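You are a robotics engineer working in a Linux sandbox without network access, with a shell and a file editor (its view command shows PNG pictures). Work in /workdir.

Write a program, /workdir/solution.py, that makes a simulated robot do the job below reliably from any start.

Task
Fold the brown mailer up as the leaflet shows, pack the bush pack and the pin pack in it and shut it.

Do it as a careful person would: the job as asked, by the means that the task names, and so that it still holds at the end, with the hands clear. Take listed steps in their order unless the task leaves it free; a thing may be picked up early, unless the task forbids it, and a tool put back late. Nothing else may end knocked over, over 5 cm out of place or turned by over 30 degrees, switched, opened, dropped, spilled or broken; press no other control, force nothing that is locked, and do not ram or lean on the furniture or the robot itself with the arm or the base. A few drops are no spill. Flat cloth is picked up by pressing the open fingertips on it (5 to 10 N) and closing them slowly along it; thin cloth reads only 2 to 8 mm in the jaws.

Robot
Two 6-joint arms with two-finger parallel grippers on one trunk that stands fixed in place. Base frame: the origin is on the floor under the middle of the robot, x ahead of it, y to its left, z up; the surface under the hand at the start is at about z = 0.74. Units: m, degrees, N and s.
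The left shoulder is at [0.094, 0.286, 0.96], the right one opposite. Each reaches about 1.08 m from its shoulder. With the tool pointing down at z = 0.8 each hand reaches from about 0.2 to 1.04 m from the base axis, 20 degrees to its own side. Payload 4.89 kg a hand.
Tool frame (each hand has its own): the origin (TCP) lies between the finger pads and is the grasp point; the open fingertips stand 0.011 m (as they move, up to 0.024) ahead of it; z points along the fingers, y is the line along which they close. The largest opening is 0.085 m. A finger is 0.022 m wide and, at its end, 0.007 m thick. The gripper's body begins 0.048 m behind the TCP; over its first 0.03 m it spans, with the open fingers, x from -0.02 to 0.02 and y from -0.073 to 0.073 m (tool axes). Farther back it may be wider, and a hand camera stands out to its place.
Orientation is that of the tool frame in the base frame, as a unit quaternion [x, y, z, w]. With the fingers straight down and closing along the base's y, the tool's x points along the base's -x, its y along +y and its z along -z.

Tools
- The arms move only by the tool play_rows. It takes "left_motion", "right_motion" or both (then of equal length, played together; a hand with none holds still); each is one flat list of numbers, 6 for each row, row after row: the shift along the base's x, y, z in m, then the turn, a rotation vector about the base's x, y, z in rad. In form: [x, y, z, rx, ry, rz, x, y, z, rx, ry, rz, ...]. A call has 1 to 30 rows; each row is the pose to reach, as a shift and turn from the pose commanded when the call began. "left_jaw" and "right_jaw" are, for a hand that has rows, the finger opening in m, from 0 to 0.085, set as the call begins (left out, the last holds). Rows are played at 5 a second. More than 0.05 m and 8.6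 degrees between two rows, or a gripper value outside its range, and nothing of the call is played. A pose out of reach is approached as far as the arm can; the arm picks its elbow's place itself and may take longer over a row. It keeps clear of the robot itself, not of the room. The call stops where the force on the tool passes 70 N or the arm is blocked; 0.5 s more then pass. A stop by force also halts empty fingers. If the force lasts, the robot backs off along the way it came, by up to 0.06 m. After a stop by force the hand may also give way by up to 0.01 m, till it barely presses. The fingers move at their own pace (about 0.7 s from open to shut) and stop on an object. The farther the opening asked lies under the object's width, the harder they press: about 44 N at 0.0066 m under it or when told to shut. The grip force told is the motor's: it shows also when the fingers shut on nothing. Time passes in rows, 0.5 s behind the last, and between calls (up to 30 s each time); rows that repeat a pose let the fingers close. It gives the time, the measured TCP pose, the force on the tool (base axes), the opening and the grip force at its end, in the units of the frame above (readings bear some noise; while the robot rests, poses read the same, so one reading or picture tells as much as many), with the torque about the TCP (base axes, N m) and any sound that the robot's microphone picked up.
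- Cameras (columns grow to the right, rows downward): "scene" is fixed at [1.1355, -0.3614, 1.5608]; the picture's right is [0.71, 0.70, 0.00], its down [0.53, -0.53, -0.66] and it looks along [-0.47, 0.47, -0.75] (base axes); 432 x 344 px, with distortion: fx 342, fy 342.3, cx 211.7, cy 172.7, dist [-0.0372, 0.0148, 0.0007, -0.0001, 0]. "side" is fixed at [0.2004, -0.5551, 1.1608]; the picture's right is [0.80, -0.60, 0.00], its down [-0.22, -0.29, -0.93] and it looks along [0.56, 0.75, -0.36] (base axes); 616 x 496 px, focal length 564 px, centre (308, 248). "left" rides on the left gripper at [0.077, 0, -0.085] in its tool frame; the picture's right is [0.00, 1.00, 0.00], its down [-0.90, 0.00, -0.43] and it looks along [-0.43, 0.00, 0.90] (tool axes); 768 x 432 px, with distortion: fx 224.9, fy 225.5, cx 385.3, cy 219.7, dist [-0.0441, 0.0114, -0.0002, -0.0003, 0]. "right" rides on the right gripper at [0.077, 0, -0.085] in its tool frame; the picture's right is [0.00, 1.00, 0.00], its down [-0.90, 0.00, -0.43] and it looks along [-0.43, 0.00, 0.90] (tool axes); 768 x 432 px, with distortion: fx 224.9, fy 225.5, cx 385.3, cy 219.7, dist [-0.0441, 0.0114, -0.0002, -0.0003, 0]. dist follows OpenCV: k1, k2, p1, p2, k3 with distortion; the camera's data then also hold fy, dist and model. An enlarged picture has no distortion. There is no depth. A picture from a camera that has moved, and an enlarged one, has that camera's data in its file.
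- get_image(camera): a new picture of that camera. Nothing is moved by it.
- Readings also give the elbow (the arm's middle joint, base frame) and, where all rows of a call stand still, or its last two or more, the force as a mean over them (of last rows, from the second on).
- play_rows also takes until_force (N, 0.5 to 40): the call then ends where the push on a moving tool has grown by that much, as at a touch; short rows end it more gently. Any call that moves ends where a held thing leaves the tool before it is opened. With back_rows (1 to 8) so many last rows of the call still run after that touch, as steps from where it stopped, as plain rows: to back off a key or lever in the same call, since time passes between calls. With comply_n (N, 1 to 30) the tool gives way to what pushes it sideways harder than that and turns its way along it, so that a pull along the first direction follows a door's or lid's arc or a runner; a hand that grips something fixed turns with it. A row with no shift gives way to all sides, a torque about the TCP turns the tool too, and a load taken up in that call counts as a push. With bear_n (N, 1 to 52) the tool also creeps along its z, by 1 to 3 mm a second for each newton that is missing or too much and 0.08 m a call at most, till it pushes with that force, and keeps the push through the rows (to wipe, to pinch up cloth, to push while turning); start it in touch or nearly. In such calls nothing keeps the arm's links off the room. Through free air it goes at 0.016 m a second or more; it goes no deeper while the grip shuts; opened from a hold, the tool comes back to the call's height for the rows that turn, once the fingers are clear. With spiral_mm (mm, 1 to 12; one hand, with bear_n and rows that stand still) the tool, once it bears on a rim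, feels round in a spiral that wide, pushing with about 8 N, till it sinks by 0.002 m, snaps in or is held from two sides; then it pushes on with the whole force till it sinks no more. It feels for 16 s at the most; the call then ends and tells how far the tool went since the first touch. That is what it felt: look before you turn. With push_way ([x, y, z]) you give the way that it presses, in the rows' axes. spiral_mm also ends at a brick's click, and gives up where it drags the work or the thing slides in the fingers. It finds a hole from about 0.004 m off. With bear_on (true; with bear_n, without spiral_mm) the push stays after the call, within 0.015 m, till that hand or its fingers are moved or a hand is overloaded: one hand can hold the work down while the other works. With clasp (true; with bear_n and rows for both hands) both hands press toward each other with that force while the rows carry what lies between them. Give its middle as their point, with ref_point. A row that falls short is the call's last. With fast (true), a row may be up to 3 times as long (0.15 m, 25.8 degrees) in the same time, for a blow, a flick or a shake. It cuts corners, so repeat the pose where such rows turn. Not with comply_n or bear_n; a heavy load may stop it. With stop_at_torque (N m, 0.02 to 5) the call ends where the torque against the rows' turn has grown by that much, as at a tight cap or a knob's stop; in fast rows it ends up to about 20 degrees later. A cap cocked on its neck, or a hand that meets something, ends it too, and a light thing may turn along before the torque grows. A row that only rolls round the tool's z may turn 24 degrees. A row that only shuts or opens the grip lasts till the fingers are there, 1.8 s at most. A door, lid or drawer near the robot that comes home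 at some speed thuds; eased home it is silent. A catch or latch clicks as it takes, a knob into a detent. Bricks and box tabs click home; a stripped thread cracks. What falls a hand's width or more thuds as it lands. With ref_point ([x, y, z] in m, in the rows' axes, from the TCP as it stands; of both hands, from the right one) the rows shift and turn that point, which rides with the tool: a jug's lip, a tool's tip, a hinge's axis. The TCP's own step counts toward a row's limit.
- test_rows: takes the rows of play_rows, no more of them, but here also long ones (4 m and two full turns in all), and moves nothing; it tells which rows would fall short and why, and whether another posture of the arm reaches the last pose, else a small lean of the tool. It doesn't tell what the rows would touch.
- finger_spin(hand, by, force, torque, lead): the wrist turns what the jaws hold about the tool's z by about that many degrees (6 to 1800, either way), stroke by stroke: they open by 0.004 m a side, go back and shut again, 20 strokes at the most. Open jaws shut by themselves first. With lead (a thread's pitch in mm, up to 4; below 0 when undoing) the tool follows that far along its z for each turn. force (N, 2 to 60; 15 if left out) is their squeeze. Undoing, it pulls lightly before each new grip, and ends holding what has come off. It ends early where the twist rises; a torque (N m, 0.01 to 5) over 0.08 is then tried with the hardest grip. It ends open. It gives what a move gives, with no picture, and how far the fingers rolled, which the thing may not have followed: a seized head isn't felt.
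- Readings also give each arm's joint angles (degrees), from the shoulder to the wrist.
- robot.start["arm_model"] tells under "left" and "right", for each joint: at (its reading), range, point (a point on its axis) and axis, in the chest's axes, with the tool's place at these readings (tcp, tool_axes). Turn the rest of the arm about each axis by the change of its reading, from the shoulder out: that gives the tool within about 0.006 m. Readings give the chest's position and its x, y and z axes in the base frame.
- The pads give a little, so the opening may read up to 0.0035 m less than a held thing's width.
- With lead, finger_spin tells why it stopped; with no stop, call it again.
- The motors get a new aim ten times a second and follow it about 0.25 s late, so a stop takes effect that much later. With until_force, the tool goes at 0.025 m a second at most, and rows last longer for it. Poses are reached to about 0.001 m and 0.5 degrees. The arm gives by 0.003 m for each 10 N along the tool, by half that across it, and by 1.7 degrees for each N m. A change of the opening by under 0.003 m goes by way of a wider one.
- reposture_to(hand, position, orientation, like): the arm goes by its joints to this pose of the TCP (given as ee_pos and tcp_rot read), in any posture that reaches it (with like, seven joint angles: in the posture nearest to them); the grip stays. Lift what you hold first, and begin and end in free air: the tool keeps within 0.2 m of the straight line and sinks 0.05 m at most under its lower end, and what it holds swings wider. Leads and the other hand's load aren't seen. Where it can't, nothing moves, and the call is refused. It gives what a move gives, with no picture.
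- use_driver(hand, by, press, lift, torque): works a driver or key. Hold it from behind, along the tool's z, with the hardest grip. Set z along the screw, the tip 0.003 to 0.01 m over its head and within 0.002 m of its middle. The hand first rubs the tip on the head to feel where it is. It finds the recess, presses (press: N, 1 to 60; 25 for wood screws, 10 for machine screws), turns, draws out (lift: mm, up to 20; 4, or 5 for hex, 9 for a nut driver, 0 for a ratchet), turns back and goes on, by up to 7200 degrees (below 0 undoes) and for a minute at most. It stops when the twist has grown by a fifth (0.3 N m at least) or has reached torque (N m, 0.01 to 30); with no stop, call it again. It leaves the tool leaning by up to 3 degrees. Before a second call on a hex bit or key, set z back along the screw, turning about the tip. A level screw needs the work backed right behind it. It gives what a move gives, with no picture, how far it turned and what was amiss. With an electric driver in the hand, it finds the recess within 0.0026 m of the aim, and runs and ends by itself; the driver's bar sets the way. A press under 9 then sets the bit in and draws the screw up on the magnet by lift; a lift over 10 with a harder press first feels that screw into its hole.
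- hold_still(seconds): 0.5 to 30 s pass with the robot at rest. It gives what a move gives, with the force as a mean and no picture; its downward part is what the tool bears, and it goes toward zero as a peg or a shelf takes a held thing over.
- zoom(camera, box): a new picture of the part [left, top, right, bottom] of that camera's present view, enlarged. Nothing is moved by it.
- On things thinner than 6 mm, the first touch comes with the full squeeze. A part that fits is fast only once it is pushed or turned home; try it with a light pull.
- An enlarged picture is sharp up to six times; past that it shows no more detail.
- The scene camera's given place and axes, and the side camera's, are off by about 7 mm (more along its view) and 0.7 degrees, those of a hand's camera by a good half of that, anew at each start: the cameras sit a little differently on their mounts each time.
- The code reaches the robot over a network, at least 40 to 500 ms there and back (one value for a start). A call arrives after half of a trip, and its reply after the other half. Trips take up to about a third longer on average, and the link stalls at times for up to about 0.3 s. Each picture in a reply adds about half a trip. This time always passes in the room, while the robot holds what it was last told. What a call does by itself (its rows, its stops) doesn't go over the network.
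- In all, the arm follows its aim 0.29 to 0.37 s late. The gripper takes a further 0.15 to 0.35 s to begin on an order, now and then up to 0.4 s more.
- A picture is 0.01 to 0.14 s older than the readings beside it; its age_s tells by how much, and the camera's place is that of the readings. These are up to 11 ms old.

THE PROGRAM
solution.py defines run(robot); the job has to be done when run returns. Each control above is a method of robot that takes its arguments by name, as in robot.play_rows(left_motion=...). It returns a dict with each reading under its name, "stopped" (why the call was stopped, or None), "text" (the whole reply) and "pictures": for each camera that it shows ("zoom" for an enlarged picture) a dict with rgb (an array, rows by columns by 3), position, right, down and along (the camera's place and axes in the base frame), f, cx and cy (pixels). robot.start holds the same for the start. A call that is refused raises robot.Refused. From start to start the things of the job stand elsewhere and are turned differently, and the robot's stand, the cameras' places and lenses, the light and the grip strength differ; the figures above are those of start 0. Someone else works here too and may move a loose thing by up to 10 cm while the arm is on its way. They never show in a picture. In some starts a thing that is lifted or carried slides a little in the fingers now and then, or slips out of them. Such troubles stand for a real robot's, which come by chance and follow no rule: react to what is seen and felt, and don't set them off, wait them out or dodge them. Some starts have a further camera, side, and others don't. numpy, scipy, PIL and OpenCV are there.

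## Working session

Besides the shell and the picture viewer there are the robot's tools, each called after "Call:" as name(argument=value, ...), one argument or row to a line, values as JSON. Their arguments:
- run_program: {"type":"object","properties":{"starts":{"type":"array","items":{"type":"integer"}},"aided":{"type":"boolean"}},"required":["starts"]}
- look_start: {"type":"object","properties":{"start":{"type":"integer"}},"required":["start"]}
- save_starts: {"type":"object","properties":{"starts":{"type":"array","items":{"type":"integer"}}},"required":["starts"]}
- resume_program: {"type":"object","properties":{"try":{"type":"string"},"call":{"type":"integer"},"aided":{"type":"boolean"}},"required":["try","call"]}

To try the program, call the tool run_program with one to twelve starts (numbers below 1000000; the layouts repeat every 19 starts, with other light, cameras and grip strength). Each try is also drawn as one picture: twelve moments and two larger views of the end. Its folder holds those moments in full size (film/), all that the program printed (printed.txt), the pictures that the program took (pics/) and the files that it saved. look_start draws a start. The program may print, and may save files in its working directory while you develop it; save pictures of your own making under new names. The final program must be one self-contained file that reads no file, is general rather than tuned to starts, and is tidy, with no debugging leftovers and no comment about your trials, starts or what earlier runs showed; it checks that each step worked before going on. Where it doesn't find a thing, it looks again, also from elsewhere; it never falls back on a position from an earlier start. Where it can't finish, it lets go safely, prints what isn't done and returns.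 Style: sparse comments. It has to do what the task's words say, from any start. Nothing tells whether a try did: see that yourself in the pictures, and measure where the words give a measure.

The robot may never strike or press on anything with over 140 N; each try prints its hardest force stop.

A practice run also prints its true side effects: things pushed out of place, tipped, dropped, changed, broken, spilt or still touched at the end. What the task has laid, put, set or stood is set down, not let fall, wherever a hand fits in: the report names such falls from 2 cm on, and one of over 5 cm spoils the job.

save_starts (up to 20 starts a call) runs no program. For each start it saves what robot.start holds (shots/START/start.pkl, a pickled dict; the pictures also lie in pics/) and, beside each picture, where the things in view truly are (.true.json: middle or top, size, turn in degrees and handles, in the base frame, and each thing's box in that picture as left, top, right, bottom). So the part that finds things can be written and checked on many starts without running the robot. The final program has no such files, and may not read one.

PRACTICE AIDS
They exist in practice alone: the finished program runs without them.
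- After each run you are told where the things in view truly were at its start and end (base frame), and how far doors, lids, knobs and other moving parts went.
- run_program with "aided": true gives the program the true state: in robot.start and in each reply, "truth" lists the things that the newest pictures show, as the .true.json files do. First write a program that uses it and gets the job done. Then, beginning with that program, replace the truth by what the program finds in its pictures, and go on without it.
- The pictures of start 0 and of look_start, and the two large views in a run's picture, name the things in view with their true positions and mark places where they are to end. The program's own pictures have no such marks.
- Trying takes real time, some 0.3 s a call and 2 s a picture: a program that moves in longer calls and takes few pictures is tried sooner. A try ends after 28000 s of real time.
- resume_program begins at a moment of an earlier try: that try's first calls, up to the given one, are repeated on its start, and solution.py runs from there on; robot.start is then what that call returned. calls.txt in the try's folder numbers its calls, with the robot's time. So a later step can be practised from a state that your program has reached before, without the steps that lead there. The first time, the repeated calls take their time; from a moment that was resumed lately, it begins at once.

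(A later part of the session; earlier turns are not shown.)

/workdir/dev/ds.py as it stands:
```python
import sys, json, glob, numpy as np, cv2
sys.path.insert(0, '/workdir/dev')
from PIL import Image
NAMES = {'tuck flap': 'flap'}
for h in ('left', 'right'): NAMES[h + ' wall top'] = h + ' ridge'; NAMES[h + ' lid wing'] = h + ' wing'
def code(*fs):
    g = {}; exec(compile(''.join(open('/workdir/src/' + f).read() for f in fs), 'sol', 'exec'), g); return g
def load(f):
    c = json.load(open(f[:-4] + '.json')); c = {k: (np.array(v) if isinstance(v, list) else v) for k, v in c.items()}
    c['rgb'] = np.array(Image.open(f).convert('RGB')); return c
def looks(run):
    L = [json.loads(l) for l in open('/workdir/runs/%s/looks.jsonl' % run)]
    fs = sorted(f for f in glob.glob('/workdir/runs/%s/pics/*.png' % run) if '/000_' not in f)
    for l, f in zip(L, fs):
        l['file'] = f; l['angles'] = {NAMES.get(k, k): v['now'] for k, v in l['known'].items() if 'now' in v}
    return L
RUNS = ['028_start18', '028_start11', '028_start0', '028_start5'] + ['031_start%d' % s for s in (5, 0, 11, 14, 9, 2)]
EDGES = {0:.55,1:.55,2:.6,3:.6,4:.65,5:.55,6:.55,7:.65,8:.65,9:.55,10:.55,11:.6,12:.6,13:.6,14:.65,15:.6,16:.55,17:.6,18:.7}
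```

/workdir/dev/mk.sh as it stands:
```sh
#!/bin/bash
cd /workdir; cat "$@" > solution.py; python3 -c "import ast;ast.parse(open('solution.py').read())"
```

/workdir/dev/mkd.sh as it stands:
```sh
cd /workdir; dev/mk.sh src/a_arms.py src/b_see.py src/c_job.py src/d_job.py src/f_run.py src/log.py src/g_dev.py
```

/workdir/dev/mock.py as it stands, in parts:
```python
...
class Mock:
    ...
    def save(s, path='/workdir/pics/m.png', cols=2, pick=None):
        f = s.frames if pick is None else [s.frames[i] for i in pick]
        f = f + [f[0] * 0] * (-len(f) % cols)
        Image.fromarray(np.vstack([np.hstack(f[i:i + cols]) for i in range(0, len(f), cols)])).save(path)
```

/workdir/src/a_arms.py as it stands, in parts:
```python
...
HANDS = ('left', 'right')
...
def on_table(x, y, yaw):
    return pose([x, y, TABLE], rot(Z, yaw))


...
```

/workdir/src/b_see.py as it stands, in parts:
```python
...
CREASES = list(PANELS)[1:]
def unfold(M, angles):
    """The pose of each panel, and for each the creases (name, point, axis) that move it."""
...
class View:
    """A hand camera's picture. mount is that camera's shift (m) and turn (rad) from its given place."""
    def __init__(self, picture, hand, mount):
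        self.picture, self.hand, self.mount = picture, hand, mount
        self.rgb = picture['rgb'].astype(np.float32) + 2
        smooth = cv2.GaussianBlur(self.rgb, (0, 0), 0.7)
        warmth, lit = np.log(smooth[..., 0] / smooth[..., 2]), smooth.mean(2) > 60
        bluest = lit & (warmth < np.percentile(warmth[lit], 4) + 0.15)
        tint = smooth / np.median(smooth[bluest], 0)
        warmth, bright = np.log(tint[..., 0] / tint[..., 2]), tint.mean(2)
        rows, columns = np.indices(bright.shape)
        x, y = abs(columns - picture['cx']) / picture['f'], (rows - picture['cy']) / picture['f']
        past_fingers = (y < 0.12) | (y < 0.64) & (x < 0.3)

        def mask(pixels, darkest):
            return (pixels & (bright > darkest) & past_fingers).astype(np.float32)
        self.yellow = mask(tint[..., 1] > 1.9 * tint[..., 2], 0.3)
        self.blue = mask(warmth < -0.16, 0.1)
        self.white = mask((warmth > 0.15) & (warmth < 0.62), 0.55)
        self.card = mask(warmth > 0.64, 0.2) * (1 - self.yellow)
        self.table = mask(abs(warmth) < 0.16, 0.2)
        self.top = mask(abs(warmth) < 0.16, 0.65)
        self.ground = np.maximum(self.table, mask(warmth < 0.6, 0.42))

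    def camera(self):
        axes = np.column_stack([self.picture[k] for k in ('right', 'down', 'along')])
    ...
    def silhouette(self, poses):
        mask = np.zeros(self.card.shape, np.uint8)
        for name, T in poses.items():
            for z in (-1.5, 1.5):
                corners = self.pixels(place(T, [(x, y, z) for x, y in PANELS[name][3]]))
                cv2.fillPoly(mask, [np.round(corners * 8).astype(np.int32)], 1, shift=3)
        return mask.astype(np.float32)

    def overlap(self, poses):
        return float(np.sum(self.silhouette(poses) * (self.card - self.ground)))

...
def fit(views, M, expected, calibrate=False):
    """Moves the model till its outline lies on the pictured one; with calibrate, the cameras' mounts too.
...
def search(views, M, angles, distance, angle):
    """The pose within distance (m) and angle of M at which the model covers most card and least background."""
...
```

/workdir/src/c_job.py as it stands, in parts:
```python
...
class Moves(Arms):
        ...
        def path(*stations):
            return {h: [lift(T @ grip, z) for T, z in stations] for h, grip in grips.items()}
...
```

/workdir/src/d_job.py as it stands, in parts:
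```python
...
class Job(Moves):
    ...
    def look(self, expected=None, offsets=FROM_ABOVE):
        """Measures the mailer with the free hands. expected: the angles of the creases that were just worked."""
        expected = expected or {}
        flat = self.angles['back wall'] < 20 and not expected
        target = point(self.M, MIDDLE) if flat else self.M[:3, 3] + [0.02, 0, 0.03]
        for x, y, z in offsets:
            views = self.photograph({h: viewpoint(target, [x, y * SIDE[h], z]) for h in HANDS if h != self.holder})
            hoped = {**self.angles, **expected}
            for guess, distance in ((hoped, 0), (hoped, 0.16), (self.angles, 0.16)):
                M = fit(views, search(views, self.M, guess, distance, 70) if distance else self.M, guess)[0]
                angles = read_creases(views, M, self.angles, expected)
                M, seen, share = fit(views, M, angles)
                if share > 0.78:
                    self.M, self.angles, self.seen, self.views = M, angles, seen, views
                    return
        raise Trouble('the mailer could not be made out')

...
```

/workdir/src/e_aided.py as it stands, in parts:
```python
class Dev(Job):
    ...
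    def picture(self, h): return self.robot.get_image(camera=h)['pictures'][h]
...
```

```bash
cd /workdir; python3 - <<'E'
s=open('src/b_see.py').read()
s=s.replace('''        self.ground = np.maximum(self.table, mask(warmth < 0.6, 0.42))
''','''        self.ground = np.maximum(self.table, mask(warmth < 0.6, 0.42))
        self.evidence = self.card - cv2.erode(self.ground, np.ones((5, 5)))
''').replace("self.silhouette(poses) * (self.card - self.ground)","self.silhouette(poses) * self.evidence")
open('src/b_see.py','w').write(s)
E
cd dev; python3 p6.py 031_start2 031_start9 | cut -c1-130; cd ..; sh dev/mkd.sh
```

```text
031_start2 q 0.98 edge 0.600 7.2s
  1 lr  | 91/94(93) -32/-31(-31) -25/-31(-31) q0.97 e1.3 | 0/-0(-0) 0/-0(0) 0/0(0) q0.97 e1.3 1.1s
  1 lr  | 88/90(90) -25/-31(-31) -25/-31(-31) q0.99 e0.3 | 0/-0(0) 0/0(0) 0/0(0) q0.99 e0.3 1.4s
  2 lr  | 91/88(89) -16/-16(-17) -16/-17(-17) q0.94 e0.5 | -32/-32(-31) 90/90(-17) q0.91 e0.5 0.8s
  2 r  | 112/115(90) -25/-25(-17) -25/-21(-17) q0.99 e1.6 | -32/-32(-31) 90/90(-17) q0.98 e1.6 0.5s
  3 r  | 90/90(90) 90/90(91) q0.99 e1.2 | 90/90(-31) 90/90(-17) q0.98 e1.3 0.5s
  3 l  | 90/92(90) 90/90(91) q0.95 e0.3 | -32/-31(-31) 90/90(-17) q0.94 e0.3 0.5s
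  4 l  | 90/90(89) 90/90(92) q0.96 e0.4 | 0/2(0) -8/-7(-0) 0/1(-0) q0.96 e0.5 0.6s
  5 l  | 90/90(90) 90/90(94) 90/90(86) q0.96 e0.6 | 8/8(1) 90/90(-0) 90/90(0) q0.96 e0.6 0.6s
  5 r  | 90/90(90) 90/90(94) 90/90(86) q1.00 e1.7 | 0/0(1) 8/8(-0) 0/-0(0) q0.99 e1.7 0.6s
  6 r  | 90/90(90) 90/90(95) 90/90(84) q1.00 e1.5 | -16/-3(0) q1.00 e1.5 0.5s
  6 r  | 90/90(90) 90/90(95) 90/90(84) q0.97 e1.1 | -16/-2(0) q0.96 e1.2 0.3s
  7 r  | 93/94(92) q1.00 e0.9 | -8/1(1) q1.00 e0.9 0.3s
  7 l  | 93/90(91) q0.93 e0.4 | -16/-2(1) q0.92 e0.4 0.3s
  8 l  | 93/94(93) q0.94 e0.5 | -8/1(1) 0/-1(-1) q0.94 e0.5 0.5s
  9 lr  | 32/49(48) -18/-17(-17) q0.98 e0.3 | -24/-18(-17) 48/49(48) q0.98 e0.3 0.8s
  9 lr  | 32/49(48) -18/-17(-17) q0.98 e1.1 | -32/-18(-17) 56/50(48) q0.98 e1.1 0.8s
  9 lr  | 32/49(48) -18/-17(-17) q0.98 e0.4 | -32/-18(-17) 56/49(48) q0.98 e0.5 0.9s
  9 l  | 48/40(40) 0/3(3) q0.92 e1.1 | 0/3(3) 48/40(40) q0.92 e1.1 0.6s
  10 lr  | 90/83(91) 89/91(88) q0.89 e3.0 1.2s
031_start9 q 0.95 edge 0.550 4.7s
  1 lr  | 91/92(92) -25/-27(-26) -25/-26(-26) q0.97 e0.4 | 0/0(-0) 0/0(0) 0/0(0) q0.97 e0.4 1.4s
  1 lr  | 88/89(88) -25/-27(-26) -25/-26(-26) q1.00 e0.4 | 8/7(0) 0/-1(0) 0/-0(0) q0.98 e0.3 1.2s
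  2 lr  | 91/89(90) -24/-20(-21) -25/-20(-21) q0.94 e0.9 | -24/-27(-26) 90/90(-21) q0.90 e0.9 0.9s
  2 r  | 96/92(90) -25/-24(-21) -25/-21(-21) q0.98 e0.8 | -32/-28(-26) 90/90(-21) q0.97 e0.7 0.7s
  3 r  | 90/90(90) 90/90(91) q0.99 e0.7 | 90/90(-26) 90/90(-21) q0.98 e0.7 0.5s
  3 l  | 90/92(90) 90/90(91) q0.94 e0.6 | -32/-27(-26) 90/90(-21) q0.93 e0.6 0.5s
  4 l  | 90/90(90) 90/90(91) q0.96 e0.4 | 0/1(0) 0/0(-0) 0/0(-0) q0.96 e0.4 0.8s
  5 l  | 90/90(90) 90/90(95) 90/90(85) q0.96 e0.7 | 16/10(0) 90/91(-0) 90/91(0) q0.95 e0.7 0.6s
  5 r  | 90/90(90) 90/90(95) 90/90(85) q0.97 e0.9 | 0/1(0) 0/-0(-0) 8/8(0) q0.98 e0.9 0.8s
  6 r  | 90/90(90) 90/90(94) 90/90(85) q0.98 e0.9 | -8/-2(0) q0.98 e0.9 0.4s
  6 r  | 90/90(90) 90/90(94) 90/90(85) q0.97 e0.2 | -8/-2(0) q0.97 e0.2 0.4s
  7 r  | 93/95(95) q0.98 e0.5 | 0/1(1) q0.98 e0.5 0.4s
  7 l  | 93/93(95) q0.92 e0.6 | 0/0(1) q0.92 e0.5 0.3s
  8 l  | 93/94(93) q0.93 e0.6 | -8/1(1) 0/-1(-1) q0.93 e0.6 0.5s
  9 lr  | 32/50(49) -18/-19(-19) q0.98 e0.5 | -32/-20(-19) 56/50(49) q0.97 e0.5 0.9s
  9 lr  | 32/49(49) -18/-19(-19) q0.99 e0.5 | -32/-21(-19) 56/50(49) q0.98 e0.5 0.8s
  9 lr  | 32/49(49) -18/-20(-19) q0.99 e0.6 | -32/-21(-19) 56/50(49) q0.99 e0.6 0.9s
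  9 l  | 48/42(42) 0/3(3) q0.91 e0.1 | 0/3(3) 56/42(42) q0.92 e0.1 0.5s
  10 lr  | 90/85(91) 89/91(88) q0.97 e1.1 0.8s
```

```bash
cd /workdir; python3 - <<'E'
s=open('src/d_job.py').read()
s=s.replace("""                    self.M, self.angles, self.seen, self.views = M, angles, seen, views
""","""                    self.M, self.seen, self.views = M, seen, views
                    self.angles = {**angles, **{k: seen[k] for k in expected}}
""")
open('src/d_job.py','w').write(s)
E
sh dev/mkd.sh
```

```text
(no output)
```

Call:
run_program(
  starts=[210,213,216],
  aided=true,
)

```text
start 210: the program ran to its end; ended at 259 s after 116 calls; force stops 0; side effects: none; picture: runs/032_start210/film.png
truly, at the start (base frame, m): brown mailer middle [0.737, 0.139, 0.741], turned -61.0 degrees; bush pack middle [0.821, 0.425, 0.748], turned -103.0 degrees; brown mailer inside top [0.74, 0.141, 0.743], turned -61.0 degrees; pin pack middle [0.69, -0.103, 0.748], turned 148.0 degrees; brown mailer right front ear middle [0.719, 0.007, 0.741], turned to -0.0 degrees (shut 90.0, open 0.0); brown mailer front wall middle [0.666, 0.101, 0.741], turned to 0.0 degrees (shut 90.0, open 0.0); brown mailer right wall top middle [0.809, 0.008, 0.741], turned to -0.0 degrees (shut 90.0, open 0.0); brown mailer right outer wall middle [0.793, 0.036, 0.741], turned to -0.0 degrees (shut 90.0, open 0.0); brown mailer right inner wall middle [0.824, -0.02, 0.741], turned to -0.0 degrees (shut 90.0, open 0.0); brown mailer right back ear middle [0.858, 0.083, 0.741], turned to 0.0 degrees (shut 90.0, open 0.0); brown mailer left front ear middle [0.616, 0.196, 0.741], turned to -0.0 degrees (shut 90.0, open 0.0); brown mailer back wall middle [0.808,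 0.178, 0.741], turned to -0.0 degrees (shut 90.0, open 0.0); brown mailer left inner wall middle [0.65, 0.299, 0.741], turned to -0.0 degrees (shut 90.0, open 0.0); brown mailer left outer wall middle [0.681, 0.243, 0.741], turned to -0.0 degrees (shut 90.0, open 0.0); brown mailer left wall top middle [0.665, 0.271, 0.741], turned to -0.0 degrees (shut 90.0, open 0.0); brown mailer right lid wing middle [0.924, 0.13, 0.741], turned to 0.0 degrees (shut 90.0, open 0.0)
truly, at the end (base frame, m): brown mailer middle [0.618, -0.002, 0.741], turned -90.0 degrees; bush pack middle [0.831, 0.451, 0.748], turned -103.0 degrees; brown mailer inside top [0.622, -0.002, 0.743], turned -90.0 degrees; pin pack middle [0.833, -0.375, 0.748], turned 150.0 degrees; brown mailer right front ear middle [0.539, -0.109, 0.742], turned to 0.1 degrees (shut 90.0, open 0.0); brown mailer front wall middle [0.538, -0.002, 0.742], turned to 0.1 degrees (shut 90.0, open 0.0); brown mailer right outer wall middle [0.618, -0.119, 0.742], turned to 0.0 degrees (shut 90.0, open 0.0); brown mailer right wall top middle [0.618, -0.151, 0.742], turned to -0.0 degrees (shut 90.0, open 0.0); brown mailer left front ear middle [0.538, 0.106, 0.742], turned to 0.2 degrees (shut 90.0, open 0.0); brown mailer right inner wall middle [0.619, -0.183, 0.742], turned to 0.0 degrees (shut 90.0, open 0.0); brown mailer back wall middle [0.671, -0.001, 0.771], turned to 85.8 degrees (shut 90.0, open 0.0); brown mailer right back ear middle [0.681, -0.107, 0.768], turned to -25.0 degrees (shut 90.0, open 0.0); brown mailer left outer wall middle [0.617, 0.116, 0.742], turned to 0.1 degrees (shut 90.0, open 0.0); brown mailer right lid wing middle [0.677, -0.099, 0.85], turned to 0.2 degrees (shut 90.0, open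 0.0); brown mailer lid middle [0.676, -0.001, 0.849], turned to 1.2 degrees (shut 90.0, open 0.0); brown mailer left wall top middle [0.617, 0.148, 0.742], turned to -0.0 degrees (shut 90.0, open 0.0)
truly, parts that move: brown mailer right front ear turns from 90 (shut) to 0 (open) degrees: -0 at the start, -0.1 to 0.1 on the way, 0.1 at the end; brown mailer front wall turns from 90 (shut) to 0 (open) degrees: 0 at the start, 0 to 0.8 on the way, 0.1 at the end; brown mailer right wall top turns from 90 (shut) to 0 (open) degrees: -0 at the start, -0 to -0 on the way, -0 at the end; brown mailer right outer wall turns from 90 (shut) to 0 (open) degrees: -0 at the start, -0 to 0.3 on the way, 0 at the end; brown mailer right inner wall turns from 90 (shut) to 0 (open) degrees: -0 at the start, -0 to -0 on the way, 0 at the end; brown mailer right back ear turns from 90 (shut) to 0 (open) degrees: 0 at the start, -50.4 to 0.2 on the way, -25 at the end; brown mailer left front ear turns from 90 (shut) to 0 (open) degrees: -0 at the start, -0 to 0.2 on the way, 0.2 at the end; brown mailer back wall turns from 90 (shut) to 0 (open) degrees: -0 at the start, -0 to 154 on the way, 85.8 at the end
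stopped 111 fold the front wall a pose is out of reach
Not done: folding the mailer, packing it, shutting it (a pose is out of reach).
The left hand could not draw back (a pose is out of reach).

start 213: the program ran to its end; ended at 756 s after 315 calls; force stops 0; side effects: none; picture: runs/032_start213/film.png
truly, at the start (base frame, m): brown mailer middle [0.786, -0.015, 0.741], turned -120.0 degrees; bush pack middle [0.905, 0.365, 0.748], turned 12.0 degrees; brown mailer inside top [0.789, -0.017, 0.743], turned -120.0 degrees; pin pack middle [0.718, -0.376, 0.748], turned -38.0 degrees; brown mailer right inner wall middle [0.696, -0.172, 0.741], turned to -0.0 degrees (shut 90.0, open 0.0); brown mailer right front ear middle [0.664, -0.069, 0.741], turned to -0.0 degrees (shut 90.0, open 0.0); brown mailer right wall top middle [0.712, -0.145, 0.741], turned to -0.0 degrees (shut 90.0, open 0.0); brown mailer right outer wall middle [0.728, -0.117, 0.741], turned to -0.0 degrees (shut 90.0, open 0.0); brown mailer left front ear middle [0.77, 0.118, 0.741], turned to -0.0 degrees (shut 90.0, open 0.0); brown mailer front wall middle [0.716, 0.025, 0.741], turned to 0.0 degrees (shut 90.0, open 0.0); brown mailer right back ear middle [0.801, -0.147, 0.741], turned to 0.0 degrees (shut 90.0, open 0.0); brown mailer left outer wall middle [0.844, 0.088, 0.741], turned to -0.0 degrees (shut 90.0, open 0.0)
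truly, at the end (base frame, m): brown mailer middle [0.758, 0.079, 0.741], turned -94.0 degrees; bush pack middle [0.758, 0.079, 0.767], turned 85.0 degrees; brown mailer inside top [0.762, 0.079, 0.743], turned -94.0 degrees; pin pack middle [0.759, 0.078, 0.751], turned -94.0 degrees; brown mailer left wall top middle [0.764, 0.164, 0.799], turned to 90.7 degrees (shut 90.0, open 0.0); brown mailer left front ear middle [0.734, 0.166, 0.769], turned to 89.4 degrees (shut 90.0, open 0.0); brown mailer left outer wall middle [0.764, 0.167, 0.771], turned to 89.5 degrees (shut 90.0, open 0.0); brown mailer left inner wall middle [0.764, 0.16, 0.771], turned to 88.5 degrees (shut 90.0, open 0.0); brown mailer left lid wing middle [0.764, 0.155, 0.776], turned to 92.6 degrees (shut 90.0, open 0.0); brown mailer left back ear middle [0.792, 0.162, 0.769], turned to 89.5 degrees (shut 90.0, open 0.0); brown mailer front wall middle [0.706, 0.082, 0.77], turned to 89.1 degrees (shut 90.0, open 0.0); brown mailer tuck flap middle [0.709, 0.082, 0.769], turned to 88.2 degrees (shut 90.0, open 0.0); brown mailer lid middle [0.758, 0.079, 0.797], turned to 91.3 degrees (shut 90.0, open 0.0)
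truly, parts that move: brown mailer right inner wall turns from 90 (shut) to 0 (open) degrees: -0 at the start, -0 to 108.8 on the way, 90.5 at the end; brown mailer right front ear turns from 90 (shut) to 0 (open) degrees: -0 at the start, -44 to 159.2 on the way, 89.4 at the end; brown mailer right wall top turns from 90 (shut) to 0 (open) degrees: -0 at the start, -0 to 99 on the way, 88.8 at the end; brown mailer right outer wall turns from 90 (shut) to 0 (open) degrees: -0 at the start, -0 to 90.4 on the way, 89.5 at the end; brown mailer left front ear turns from 90 (shut) to 0 (open) degrees: -0 at the start, -44 to 156.2 on the way, 89.4 at the end; brown mailer front wall turns from 90 (shut) to 0 (open) degrees: 0 at the start, 0 to 152.5 on the way, 89.1 at the end; brown mailer right back ear turns from 90 (shut) to 0 (open) degrees: 0 at the start, -53.7 to 148.4 on the way, 89.5 at the end; brown mailer left outer wall turns from 90 (shut) to 0 (open) degrees: -0 at the start, -1.4 to 90.4 on the way, 89.5 at the end
retry 98 fold the front wall

start 216: the program ran to its end; ended at 728 s after 322 calls; force stops 0; side effects: none; picture: runs/032_start216/film.png
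truly, at the start (base frame, m): brown mailer middle [0.767, 0.016, 0.741], turned -83.0 degrees; bush pack middle [0.794, 0.414, 0.748], turned -69.0 degrees; brown mailer inside top [0.771, 0.017, 0.743], turned -83.0 degrees; pin pack middle [0.796, -0.234, 0.748], turned 164.0 degrees; brown mailer left inner wall middle [0.743, 0.196, 0.741], turned to -0.0 degrees (shut 90.0, open 0.0); brown mailer left front ear middle [0.674, 0.113, 0.741], turned to -0.0 degrees (shut 90.0, open 0.0); brown mailer left wall top middle [0.747, 0.165, 0.741], turned to -0.0 degrees (shut 90.0, open 0.0); brown mailer left outer wall middle [0.751, 0.133, 0.741], turned to -0.0 degrees (shut 90.0, open 0.0); brown mailer right front ear middle [0.702, -0.1, 0.741], turned to -0.0 degrees (shut 90.0, open 0.0); brown mailer left back ear middle [0.831, 0.133, 0.741], turned to 0.0 degrees (shut 90.0, open 0.0); brown mailer front wall middle [0.687, 0.006, 0.741], turned to 0.0 degrees (shut 90.0, open 0.0); brown mailer right outer wall middle [0.782, -0.1, 0.741], turned to -0.0 degrees (shut 90.0, open 0.0); brown mailer right wall top middle [0.786, -0.132, 0.741], turned to -0.0 degrees (shut 90.0, open 0.0); brown mailer right inner wall middle [0.79, -0.163, 0.741], turned to -0.0 degrees (shut 90.0, open 0.0); brown mailer left lid wing middle [0.912, 0.135, 0.741], turned to 0.0 degrees (shut 90.0, open 0.0); brown mailer back wall middle [0.847, 0.027, 0.741], turned to -0.0 degrees (shut 90.0, open 0.0)
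truly, at the end (base frame, m): brown mailer middle [0.762, 0.072, 0.741], turned -95.0 degrees; bush pack middle [0.763, 0.07, 0.767], turned -94.0 degrees; brown mailer inside top [0.766, 0.072, 0.743], turned -95.0 degrees; pin pack middle [0.763, 0.071, 0.751], turned 86.0 degrees; brown mailer left wall top middle [0.769, 0.157, 0.799], turned to 90.8 degrees (shut 90.0, open 0.0); brown mailer left front ear middle [0.74, 0.16, 0.769], turned to 89.4 degrees (shut 90.0, open 0.0); brown mailer left outer wall middle [0.769, 0.161, 0.771], turned to 89.5 degrees (shut 90.0, open 0.0); brown mailer left inner wall middle [0.769, 0.153, 0.771], turned to 88.5 degrees (shut 90.0, open 0.0); brown mailer left lid wing middle [0.769, 0.148, 0.776], turned to 92.4 degrees (shut 90.0, open 0.0); brown mailer left back ear middle [0.797, 0.155, 0.769], turned to 89.5 degrees (shut 90.0, open 0.0); brown mailer front wall middle [0.71, 0.077, 0.77], turned to 89.1 degrees (shut 90.0, open 0.0); brown mailer tuck flap middle [0.713, 0.076, 0.769], turned to 88.3 degrees (shut 90.0, open 0.0)
truly, parts that move: brown mailer left inner wall turns from 90 (shut) to 0 (open) degrees: -0 at the start, -0 to 108.9 on the way, 88.5 at the end; brown mailer left front ear turns from 90 (shut) to 0 (open) degrees: -0 at the start, -48 to 156.5 on the way, 89.4 at the end; brown mailer left wall top turns from 90 (shut) to 0 (open) degrees: -0 at the start, -0 to 99.2 on the way, 90.8 at the end; brown mailer left outer wall turns from 90 (shut) to 0 (open) degrees: -0 at the start, -1.8 to 90.4 on the way, 89.5 at the end; brown mailer right front ear turns from 90 (shut) to 0 (open) degrees: -0 at the start, -48 to 154.9 on the way, 89.4 at the end; brown mailer left back ear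 turns from 90 (shut) to 0 (open) degrees: 0 at the start, -56.9 to 153.2 on the way, 89.5 at the end; brown mailer front wall turns from 90 (shut) to 0 (open) degrees: 0 at the start, 0 to 153.8 on the way, 89.1 at the end; brown mailer right outer wall turns from 90 (shut) to 0 (open) degrees: -0 at the start, -0 to 90.4 on the way, 89.5 at the end
```

```bash
cd /workdir; python3 dev/lg.py 032_start210 0 400 '#' | cut -c1-150 | tail -22; tail -9 runs/032_start210/log.txt | sed -E 's/[a-z]+=-?[0-9]+ //g' | cut -c1-420; echo; python3 dev/lg.py 032_start213 30 400 '#' | cut -c1-150; python3 dev/lg.py 032_start213 86 112 nb | cut -c1-150
```

```text
18 # bush pack 0.53 0.814,0.422,78 err 8
18 # bush pack 0.57 0.818,0.418,78 err 8
18 # bush pack 0.17 1.036,0.024,-82 err 455
18 # bush pack 0.20 1.028,0.176,6 err 324
18 # bush pack 0.17 1.022,0.172,14 err 323
18 # bush pack 0.17 1.050,0.182,22 err 334
18 # bush pack 0.48 0.820,0.418,74 err 7
18 # bush pack 0.25 0.816,0.406,70 err 20
18 # survey edge 0.550 q [0.98] [[5.6, -2.5, 0.9, -0.8, 6.6, -6.4], [-1.7, 1.5, -6.0, -7.7, 0.1, 2.6]]
21 # pin pack 0.74 0.690,-0.104,-30 err 1
23 # pin pack 0.85 0.688,-0.102,-30 err 2
33 # pin pack 0.83 0.832,-0.374,-30 err 1
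36 # bush pack 0.92 0.820,0.426,78 err 1
38 # bush pack 0.67 0.820,0.422,78 err 3
48 # bush pack 0.93 0.830,0.451,78 err 1
51 # look 0.736,0.140,-61.4 err -1.2,-0.2,-0.4 q 1.00
58 # look 0.654,0.002,-57.2 err -0.8,-0.4,-0.2 q 0.09,0.98
65 # look 0.632,-0.037,-56.0 err -0.4,-0.0,-0.0 q 0.97
72 # look 0.593,-0.211,-9.0 err -0.5,0.3,0.0 q 0.93
79 # look 0.598,-0.237,-1.0 err -1.5,0.3,0.0 q 0.93
98 # look 0.600,-0.238,-1.3 err -0.8,1.1,-0.3 q 0.95 bw=92/92 lbe=-25/-25 rbe=-25/-25
108 # look 0.618,-0.001,-89.7 err -1.0,-0.3,0.3 q 0.97 bw=92/86
108 # look 0.618,-0.001,-89.7 err -1.0,-0.3,0.3 q 0.97 bw=92/86
109 246s front_wall/press: |r p145.6,16.5,26.4 F-0.5,-0.1,0.2 g84.8 e-0.4,-1.4,2.4 
110 248s front_wall/press: |r p145.2,17.1,15.5 F1.1,-3.7,15.4 g85.6 e-0.8,-0.8,9.5 
111 251s fold_up/front_wall: |l p61.6,-158.2,0.2 F0.2,-0.1,-0.2 g0.0 e-0.4,-32.3,12.6 !! left hand out of reach, approached as far as the arm can: row 11 (row 11: the arm would meet the robot's body; short by 0.012 m and 0.0 degrees)
112 252s fold_up/back_off: |l p61.5,-158.1,0.5 F-0.2,0.8,0.4 g0.0 e-0.3,57.6,-259.5 !! left hand out of reach, approached as far as the arm can: row 1 (row 1: the arm would meet the robot's body; short by 0.024 m and 0.0 degrees)
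113 252s back_off: |l p61.5,-158.1,0.5 F0.2,-0.5,-0.1 g0.0 e-0.2,57.5,-259.5 !! left hand out of reach, approached as far as the arm can: row 1 (row 1: the arm would meet the robot's body; short by 0.023 m and 0.0 degrees)
114 254s back_off: |r p145.1,17.2,15.5 F1.9,-4.1,16.5 g85.6 e0.0,0.0,0.0 
115 257s back_off: |r p144.3,-1.9,252.3 F0.1,0.4,0.1 g84.9 e-0.8,-0.7,-7.7 
116 259s back_off: |r p398.4,-70.3,281.5 F0.4,-0.7,-0.3 g84.9 e-0.2,-0.3,-8.5 

35 # look 0.716,-0.034,-82.7 err 0.2,-1.1,0.3 q 0.96
42 # look 0.757,-0.045,-36.2 err -0.1,-0.5,-0.2 q 0.17,0.97
49 # look 0.709,-0.086,-8.0 err -1.1,-0.4,-0.0 q 0.92
56 # look 0.700,-0.097,-2.0 err -0.7,-0.9,0.0 q 0.89
75 # look 0.703,-0.099,-2.5 err -0.1,-0.4,-0.5 q 0.96 bw=93/93 lbe=-27/-27 rbe=-27/-27
85 # look 0.724,-0.003,-89.7 err 0.9,-1.3,0.3 q 0.94 bw=93/89
98 # look 0.725,-0.002,-90.1 err 0.3,-0.2,-0.1 q 0.98 bw=93/89 fw=115/115 lfe=-22/-22 rfe=-23/-23
98 # RETRY fold the front wall
111 # look 0.725,-0.002,-90.1 err 0.3,-0.8,-0.1 q 0.97 bw=93/89 fw=90/90 lfe=-21/-21 rfe=-21/-21
118 # look 0.666,-0.001,-90.6 err 0.7,-0.8,-0.6 q 0.98 bw=93/88 fw=90/88
128 # look 0.667,0.000,-90.2 err 0.0,-0.4,-0.2 q 1.00 bw=93/85 fw=90/87 rbe=91/91 rfe=90/90
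137 # look 0.669,-0.001,-89.8 err 1.2,-0.8,0.2 q 0.99 bw=93/85 fw=90/90
147 # look 0.669,-0.001,-89.7 err 1.2,-0.1,0.3 q 0.98 bw=93/85 fw=90/91 lbe=90/90 lfe=90/90
153 # look 0.669,-0.001,-89.8 err 0.9,-0.2,0.2 q 0.97 bw=90/90 fw=90/91
171 # look 0.669,-0.000,-89.9 err 0.5,-0.4,0.1 q 0.95 bw=90/88 fw=90/91 low=90/90 lr=90/90 liw=90/90
180 # look 0.669,0.001,-90.4 err -0.1,0.1,-0.4 q 1.00 bw=90/89 fw=90/91
198 # look 0.669,0.000,-90.2 err 0.7,-0.5,-0.2 q 0.99 bw=90/89 fw=90/91 row=90/90 rr=90/90 riw=90/90
201 # look 0.760,0.080,-90.0 err 0.3,-0.4,0.0 q 0.99 bw=90/88 fw=90/91
210 # look 0.760,0.079,-90.2 err 0.6,-0.1,-0.2 q 1.00 bw=90/90 fw=90/91 rw=95/95
218 # look 0.760,0.079,-90.2 err 0.9,-0.7,-0.2 q 0.94 bw=90/90 fw=90/87
227 # look 0.760,0.079,-90.1 err 0.8,-0.7,-0.1 q 0.94 bw=90/90 fw=90/87 lw=94/94
235 # look 0.760,0.079,-90.2 err 0.6,-0.8,-0.2 q 0.93 bw=90/84 fw=90/87 f=48/48 l=-17/-17
241 # look 0.760,0.079,-90.2 err 0.7,-0.9,-0.2 q 0.98 bw=90/84 fw=90/88
244 # pin pack 0.69 0.716,-0.376,-38 err 2
246 # pin pack 0.85 0.718,-0.376,-38 err 0
259 # look 0.759,0.079,-90.2 err 0.6,-0.1,-0.2 q 0.98 bw=90/84 fw=90/88
259 # pin pack 0.95 0.759,0.079,-90 err 1
259 # pin pack 0.94 0.759,0.079,-90 err 1
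259 # pin pack 0.95 0.759,0.079,-90 err 1
259 # pin pack 0.94 0.759,0.079,-90 err 1
262 # bush pack 0.92 0.904,0.364,14 err 1
264 # bush pack 0.74 0.904,0.364,14 err 1
277 # look 0.759,0.079,-90.3 err 0.6,-0.3,-0.3 q 0.99 bw=90/85 fw=90/88
277 # bush pack 0.57 0.759,0.081,-90 err 0
277 # bush pack 0.53 0.759,0.077,-90 err 4
277 # bush pack 0.57 0.759,0.081,-90 err 0
277 # bush pack 0.53 0.759,0.077,-90 err 4
286 # look 0.758,0.080,-90.0 err 0.4,-0.9,-0.0 q 0.90 bw=90/92 fw=90/87 l=2/2 f=41/41
309 # look 0.758,0.078,-93.8 err 0.7,-0.3,0.2 q 0.95 bw=90/92 fw=90/90 l=86/86 f=89/89
86 press bw=88 lbe=-27 rbe=-27  
87 press  bro[.724,-.002,.741] -90 r p146,18,16 F-1,2,16 g85.5 e-0,0,10 
89 overbend fw=131 bro[.726,-.002,.741] -90 l p41,-35,59 F2,-2,1 g0.2 e0,-2,3 
90 overbend fw=136 rfe=-2  l p41,-31,57 F2,-3,2 g0.2 e-0,-1,4 
91 overbend fw=145 lfe=-16 rfe=-16  l p41,-25,50 F1,-3,21 g0.2 e-0,0,13 
92 overbend*hold fw=150 lfe=-34 rfe=-34  l p40,-24,46 F1,2,13 g0.2 r p146,19,16 F-0,1,16 g85.5 
93 overbend fw=139 lfe=-16 rfe=-16  
94 overbend fw=89  
95 overbend  bro[.725,-.002,.741] -90 
100 press  bro[.726,-.002,.741] -90 r p146,18,16 F-1,-2,15 g85.6 e-0,-0,10 
102 overbend fw=135  
103 overbend fw=139  
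104 overbend fw=148 lfe=-25 rfe=-25  l p40,-25,47 F-2,-2,16 g0.0 e-1,-0,10 
105 overbend*hold fw=152 lfe=-44 rfe=-44  l p40,-25,44 F-1,1,12 g0.0 r p146,18,16 F-0,-3,15 g85.6 
106 overbend fw=140 lfe=-22 rfe=-22  
107 overbend fw=91  
108 overbend  bro[.726,-.002,.742] -90 
```

```bash
cd /workdir/dev; cat > dbg.py <<'E'
from ds import *
import pickle,os
globals().update(code('a_arms.py','b_see.py'))
flat=dict.fromkeys(CREASES,0)
def mounts(run):
    f='/workdir/runs/%s/mo.pkl'%run
    if not os.path.exists(f):
        L=looks(run); mo={h:np.zeros(6) for h in HANDS}; vs=[View(load(l['file']),l['camera'],mo[l['camera']]) for l in L[:8]]
        fit(vs,search(vs,search(vs[:2],on_table(.77,0,0),flat,.36,180),flat,.04,20),flat,True); pickle.dump(mo,open(f,'wb'))
    return pickle.load(open(f,'rb'))
def at(run,call):
    mo=mounts(run); g=[l for l in looks(run) if call-1<=l['call']<=call]
    vs=[View(load(l['file']),l['camera'],mo[l['camera']]) for l in g]; l=g[-1]; t=l['known'].get('brown mailer')
    if t: return vs,on_table(*t['centre'][:2],t['yaw']),{k:l['angles'].get(k,0) for k in CREASES}
    return vs,np.array(l['M']),l['angles']
def show(v,M,a,box=(220,0,550,280)):
    im=v.picture['rgb'].copy(); ev=np.dstack([255*(v.evidence>0),255*(v.evidence==0)*.3,255*(v.evidence<0)]).astype(np.uint8)
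    S=cv2.resize(v.silhouette(unfold(M,a)[0]),None,fx=2,fy=2,interpolation=0).astype(np.uint8); out=[]
    for x in (im,ev):
        x=cv2.resize(x,None,fx=2,fy=2); x[(S-cv2.erode(S,np.ones((3,3))))>0]=(0,255,0); out.append(x[2*box[1]:2*box[3],2*box[0]:2*box[2]])
    return np.hstack(out)
E
cat > t.py <<'E'
from dbg import *
vs,M,a=at('032_start213',98); M,a,q=fit(vs,M,a)
print([(b,[int(v.overlap(unfold(M,{**a,'front wall':b})[0])) for v in vs]) for b in range(64,121,8)])
r=[np.hstack([show(v,M,a,(260,20,510,160)) for v in vs])]
vs,M,a=at('032_start213',309); M,a2,q=fit(vs,M,a); print(a2['lid'])
print([(b,[int(v.overlap(unfold(M,{**a,'lid':b})[0])) for v in vs]) for b in range(70,97,3)])
r+=[np.hstack([show(v,M,a,(260,80,510,220)) for v in vs])]
Image.fromarray(np.vstack(r)).save('/workdir/pics/s.png')
E
python3 t.py
```

```text
[(64, [26461, 25495]), (72, [27747, 26787]), (80, [28860, 27928]), (88, [28972, 28173]), (96, [28959, 28168]), (104, [28935, 28148]), (112, [28899, 28117]), (120, [28822, 28071])]
86.51312226313709
[(70, [9217, 8780]), (73, [9397, 8975]), (76, [9601, 9180]), (79, [9805, 9445]), (82, [10006, 9697]), (85, [10174, 9845]), (88, [10222, 9853]), (91, [10222, 9853]), (94, [10222, 9853])]
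```

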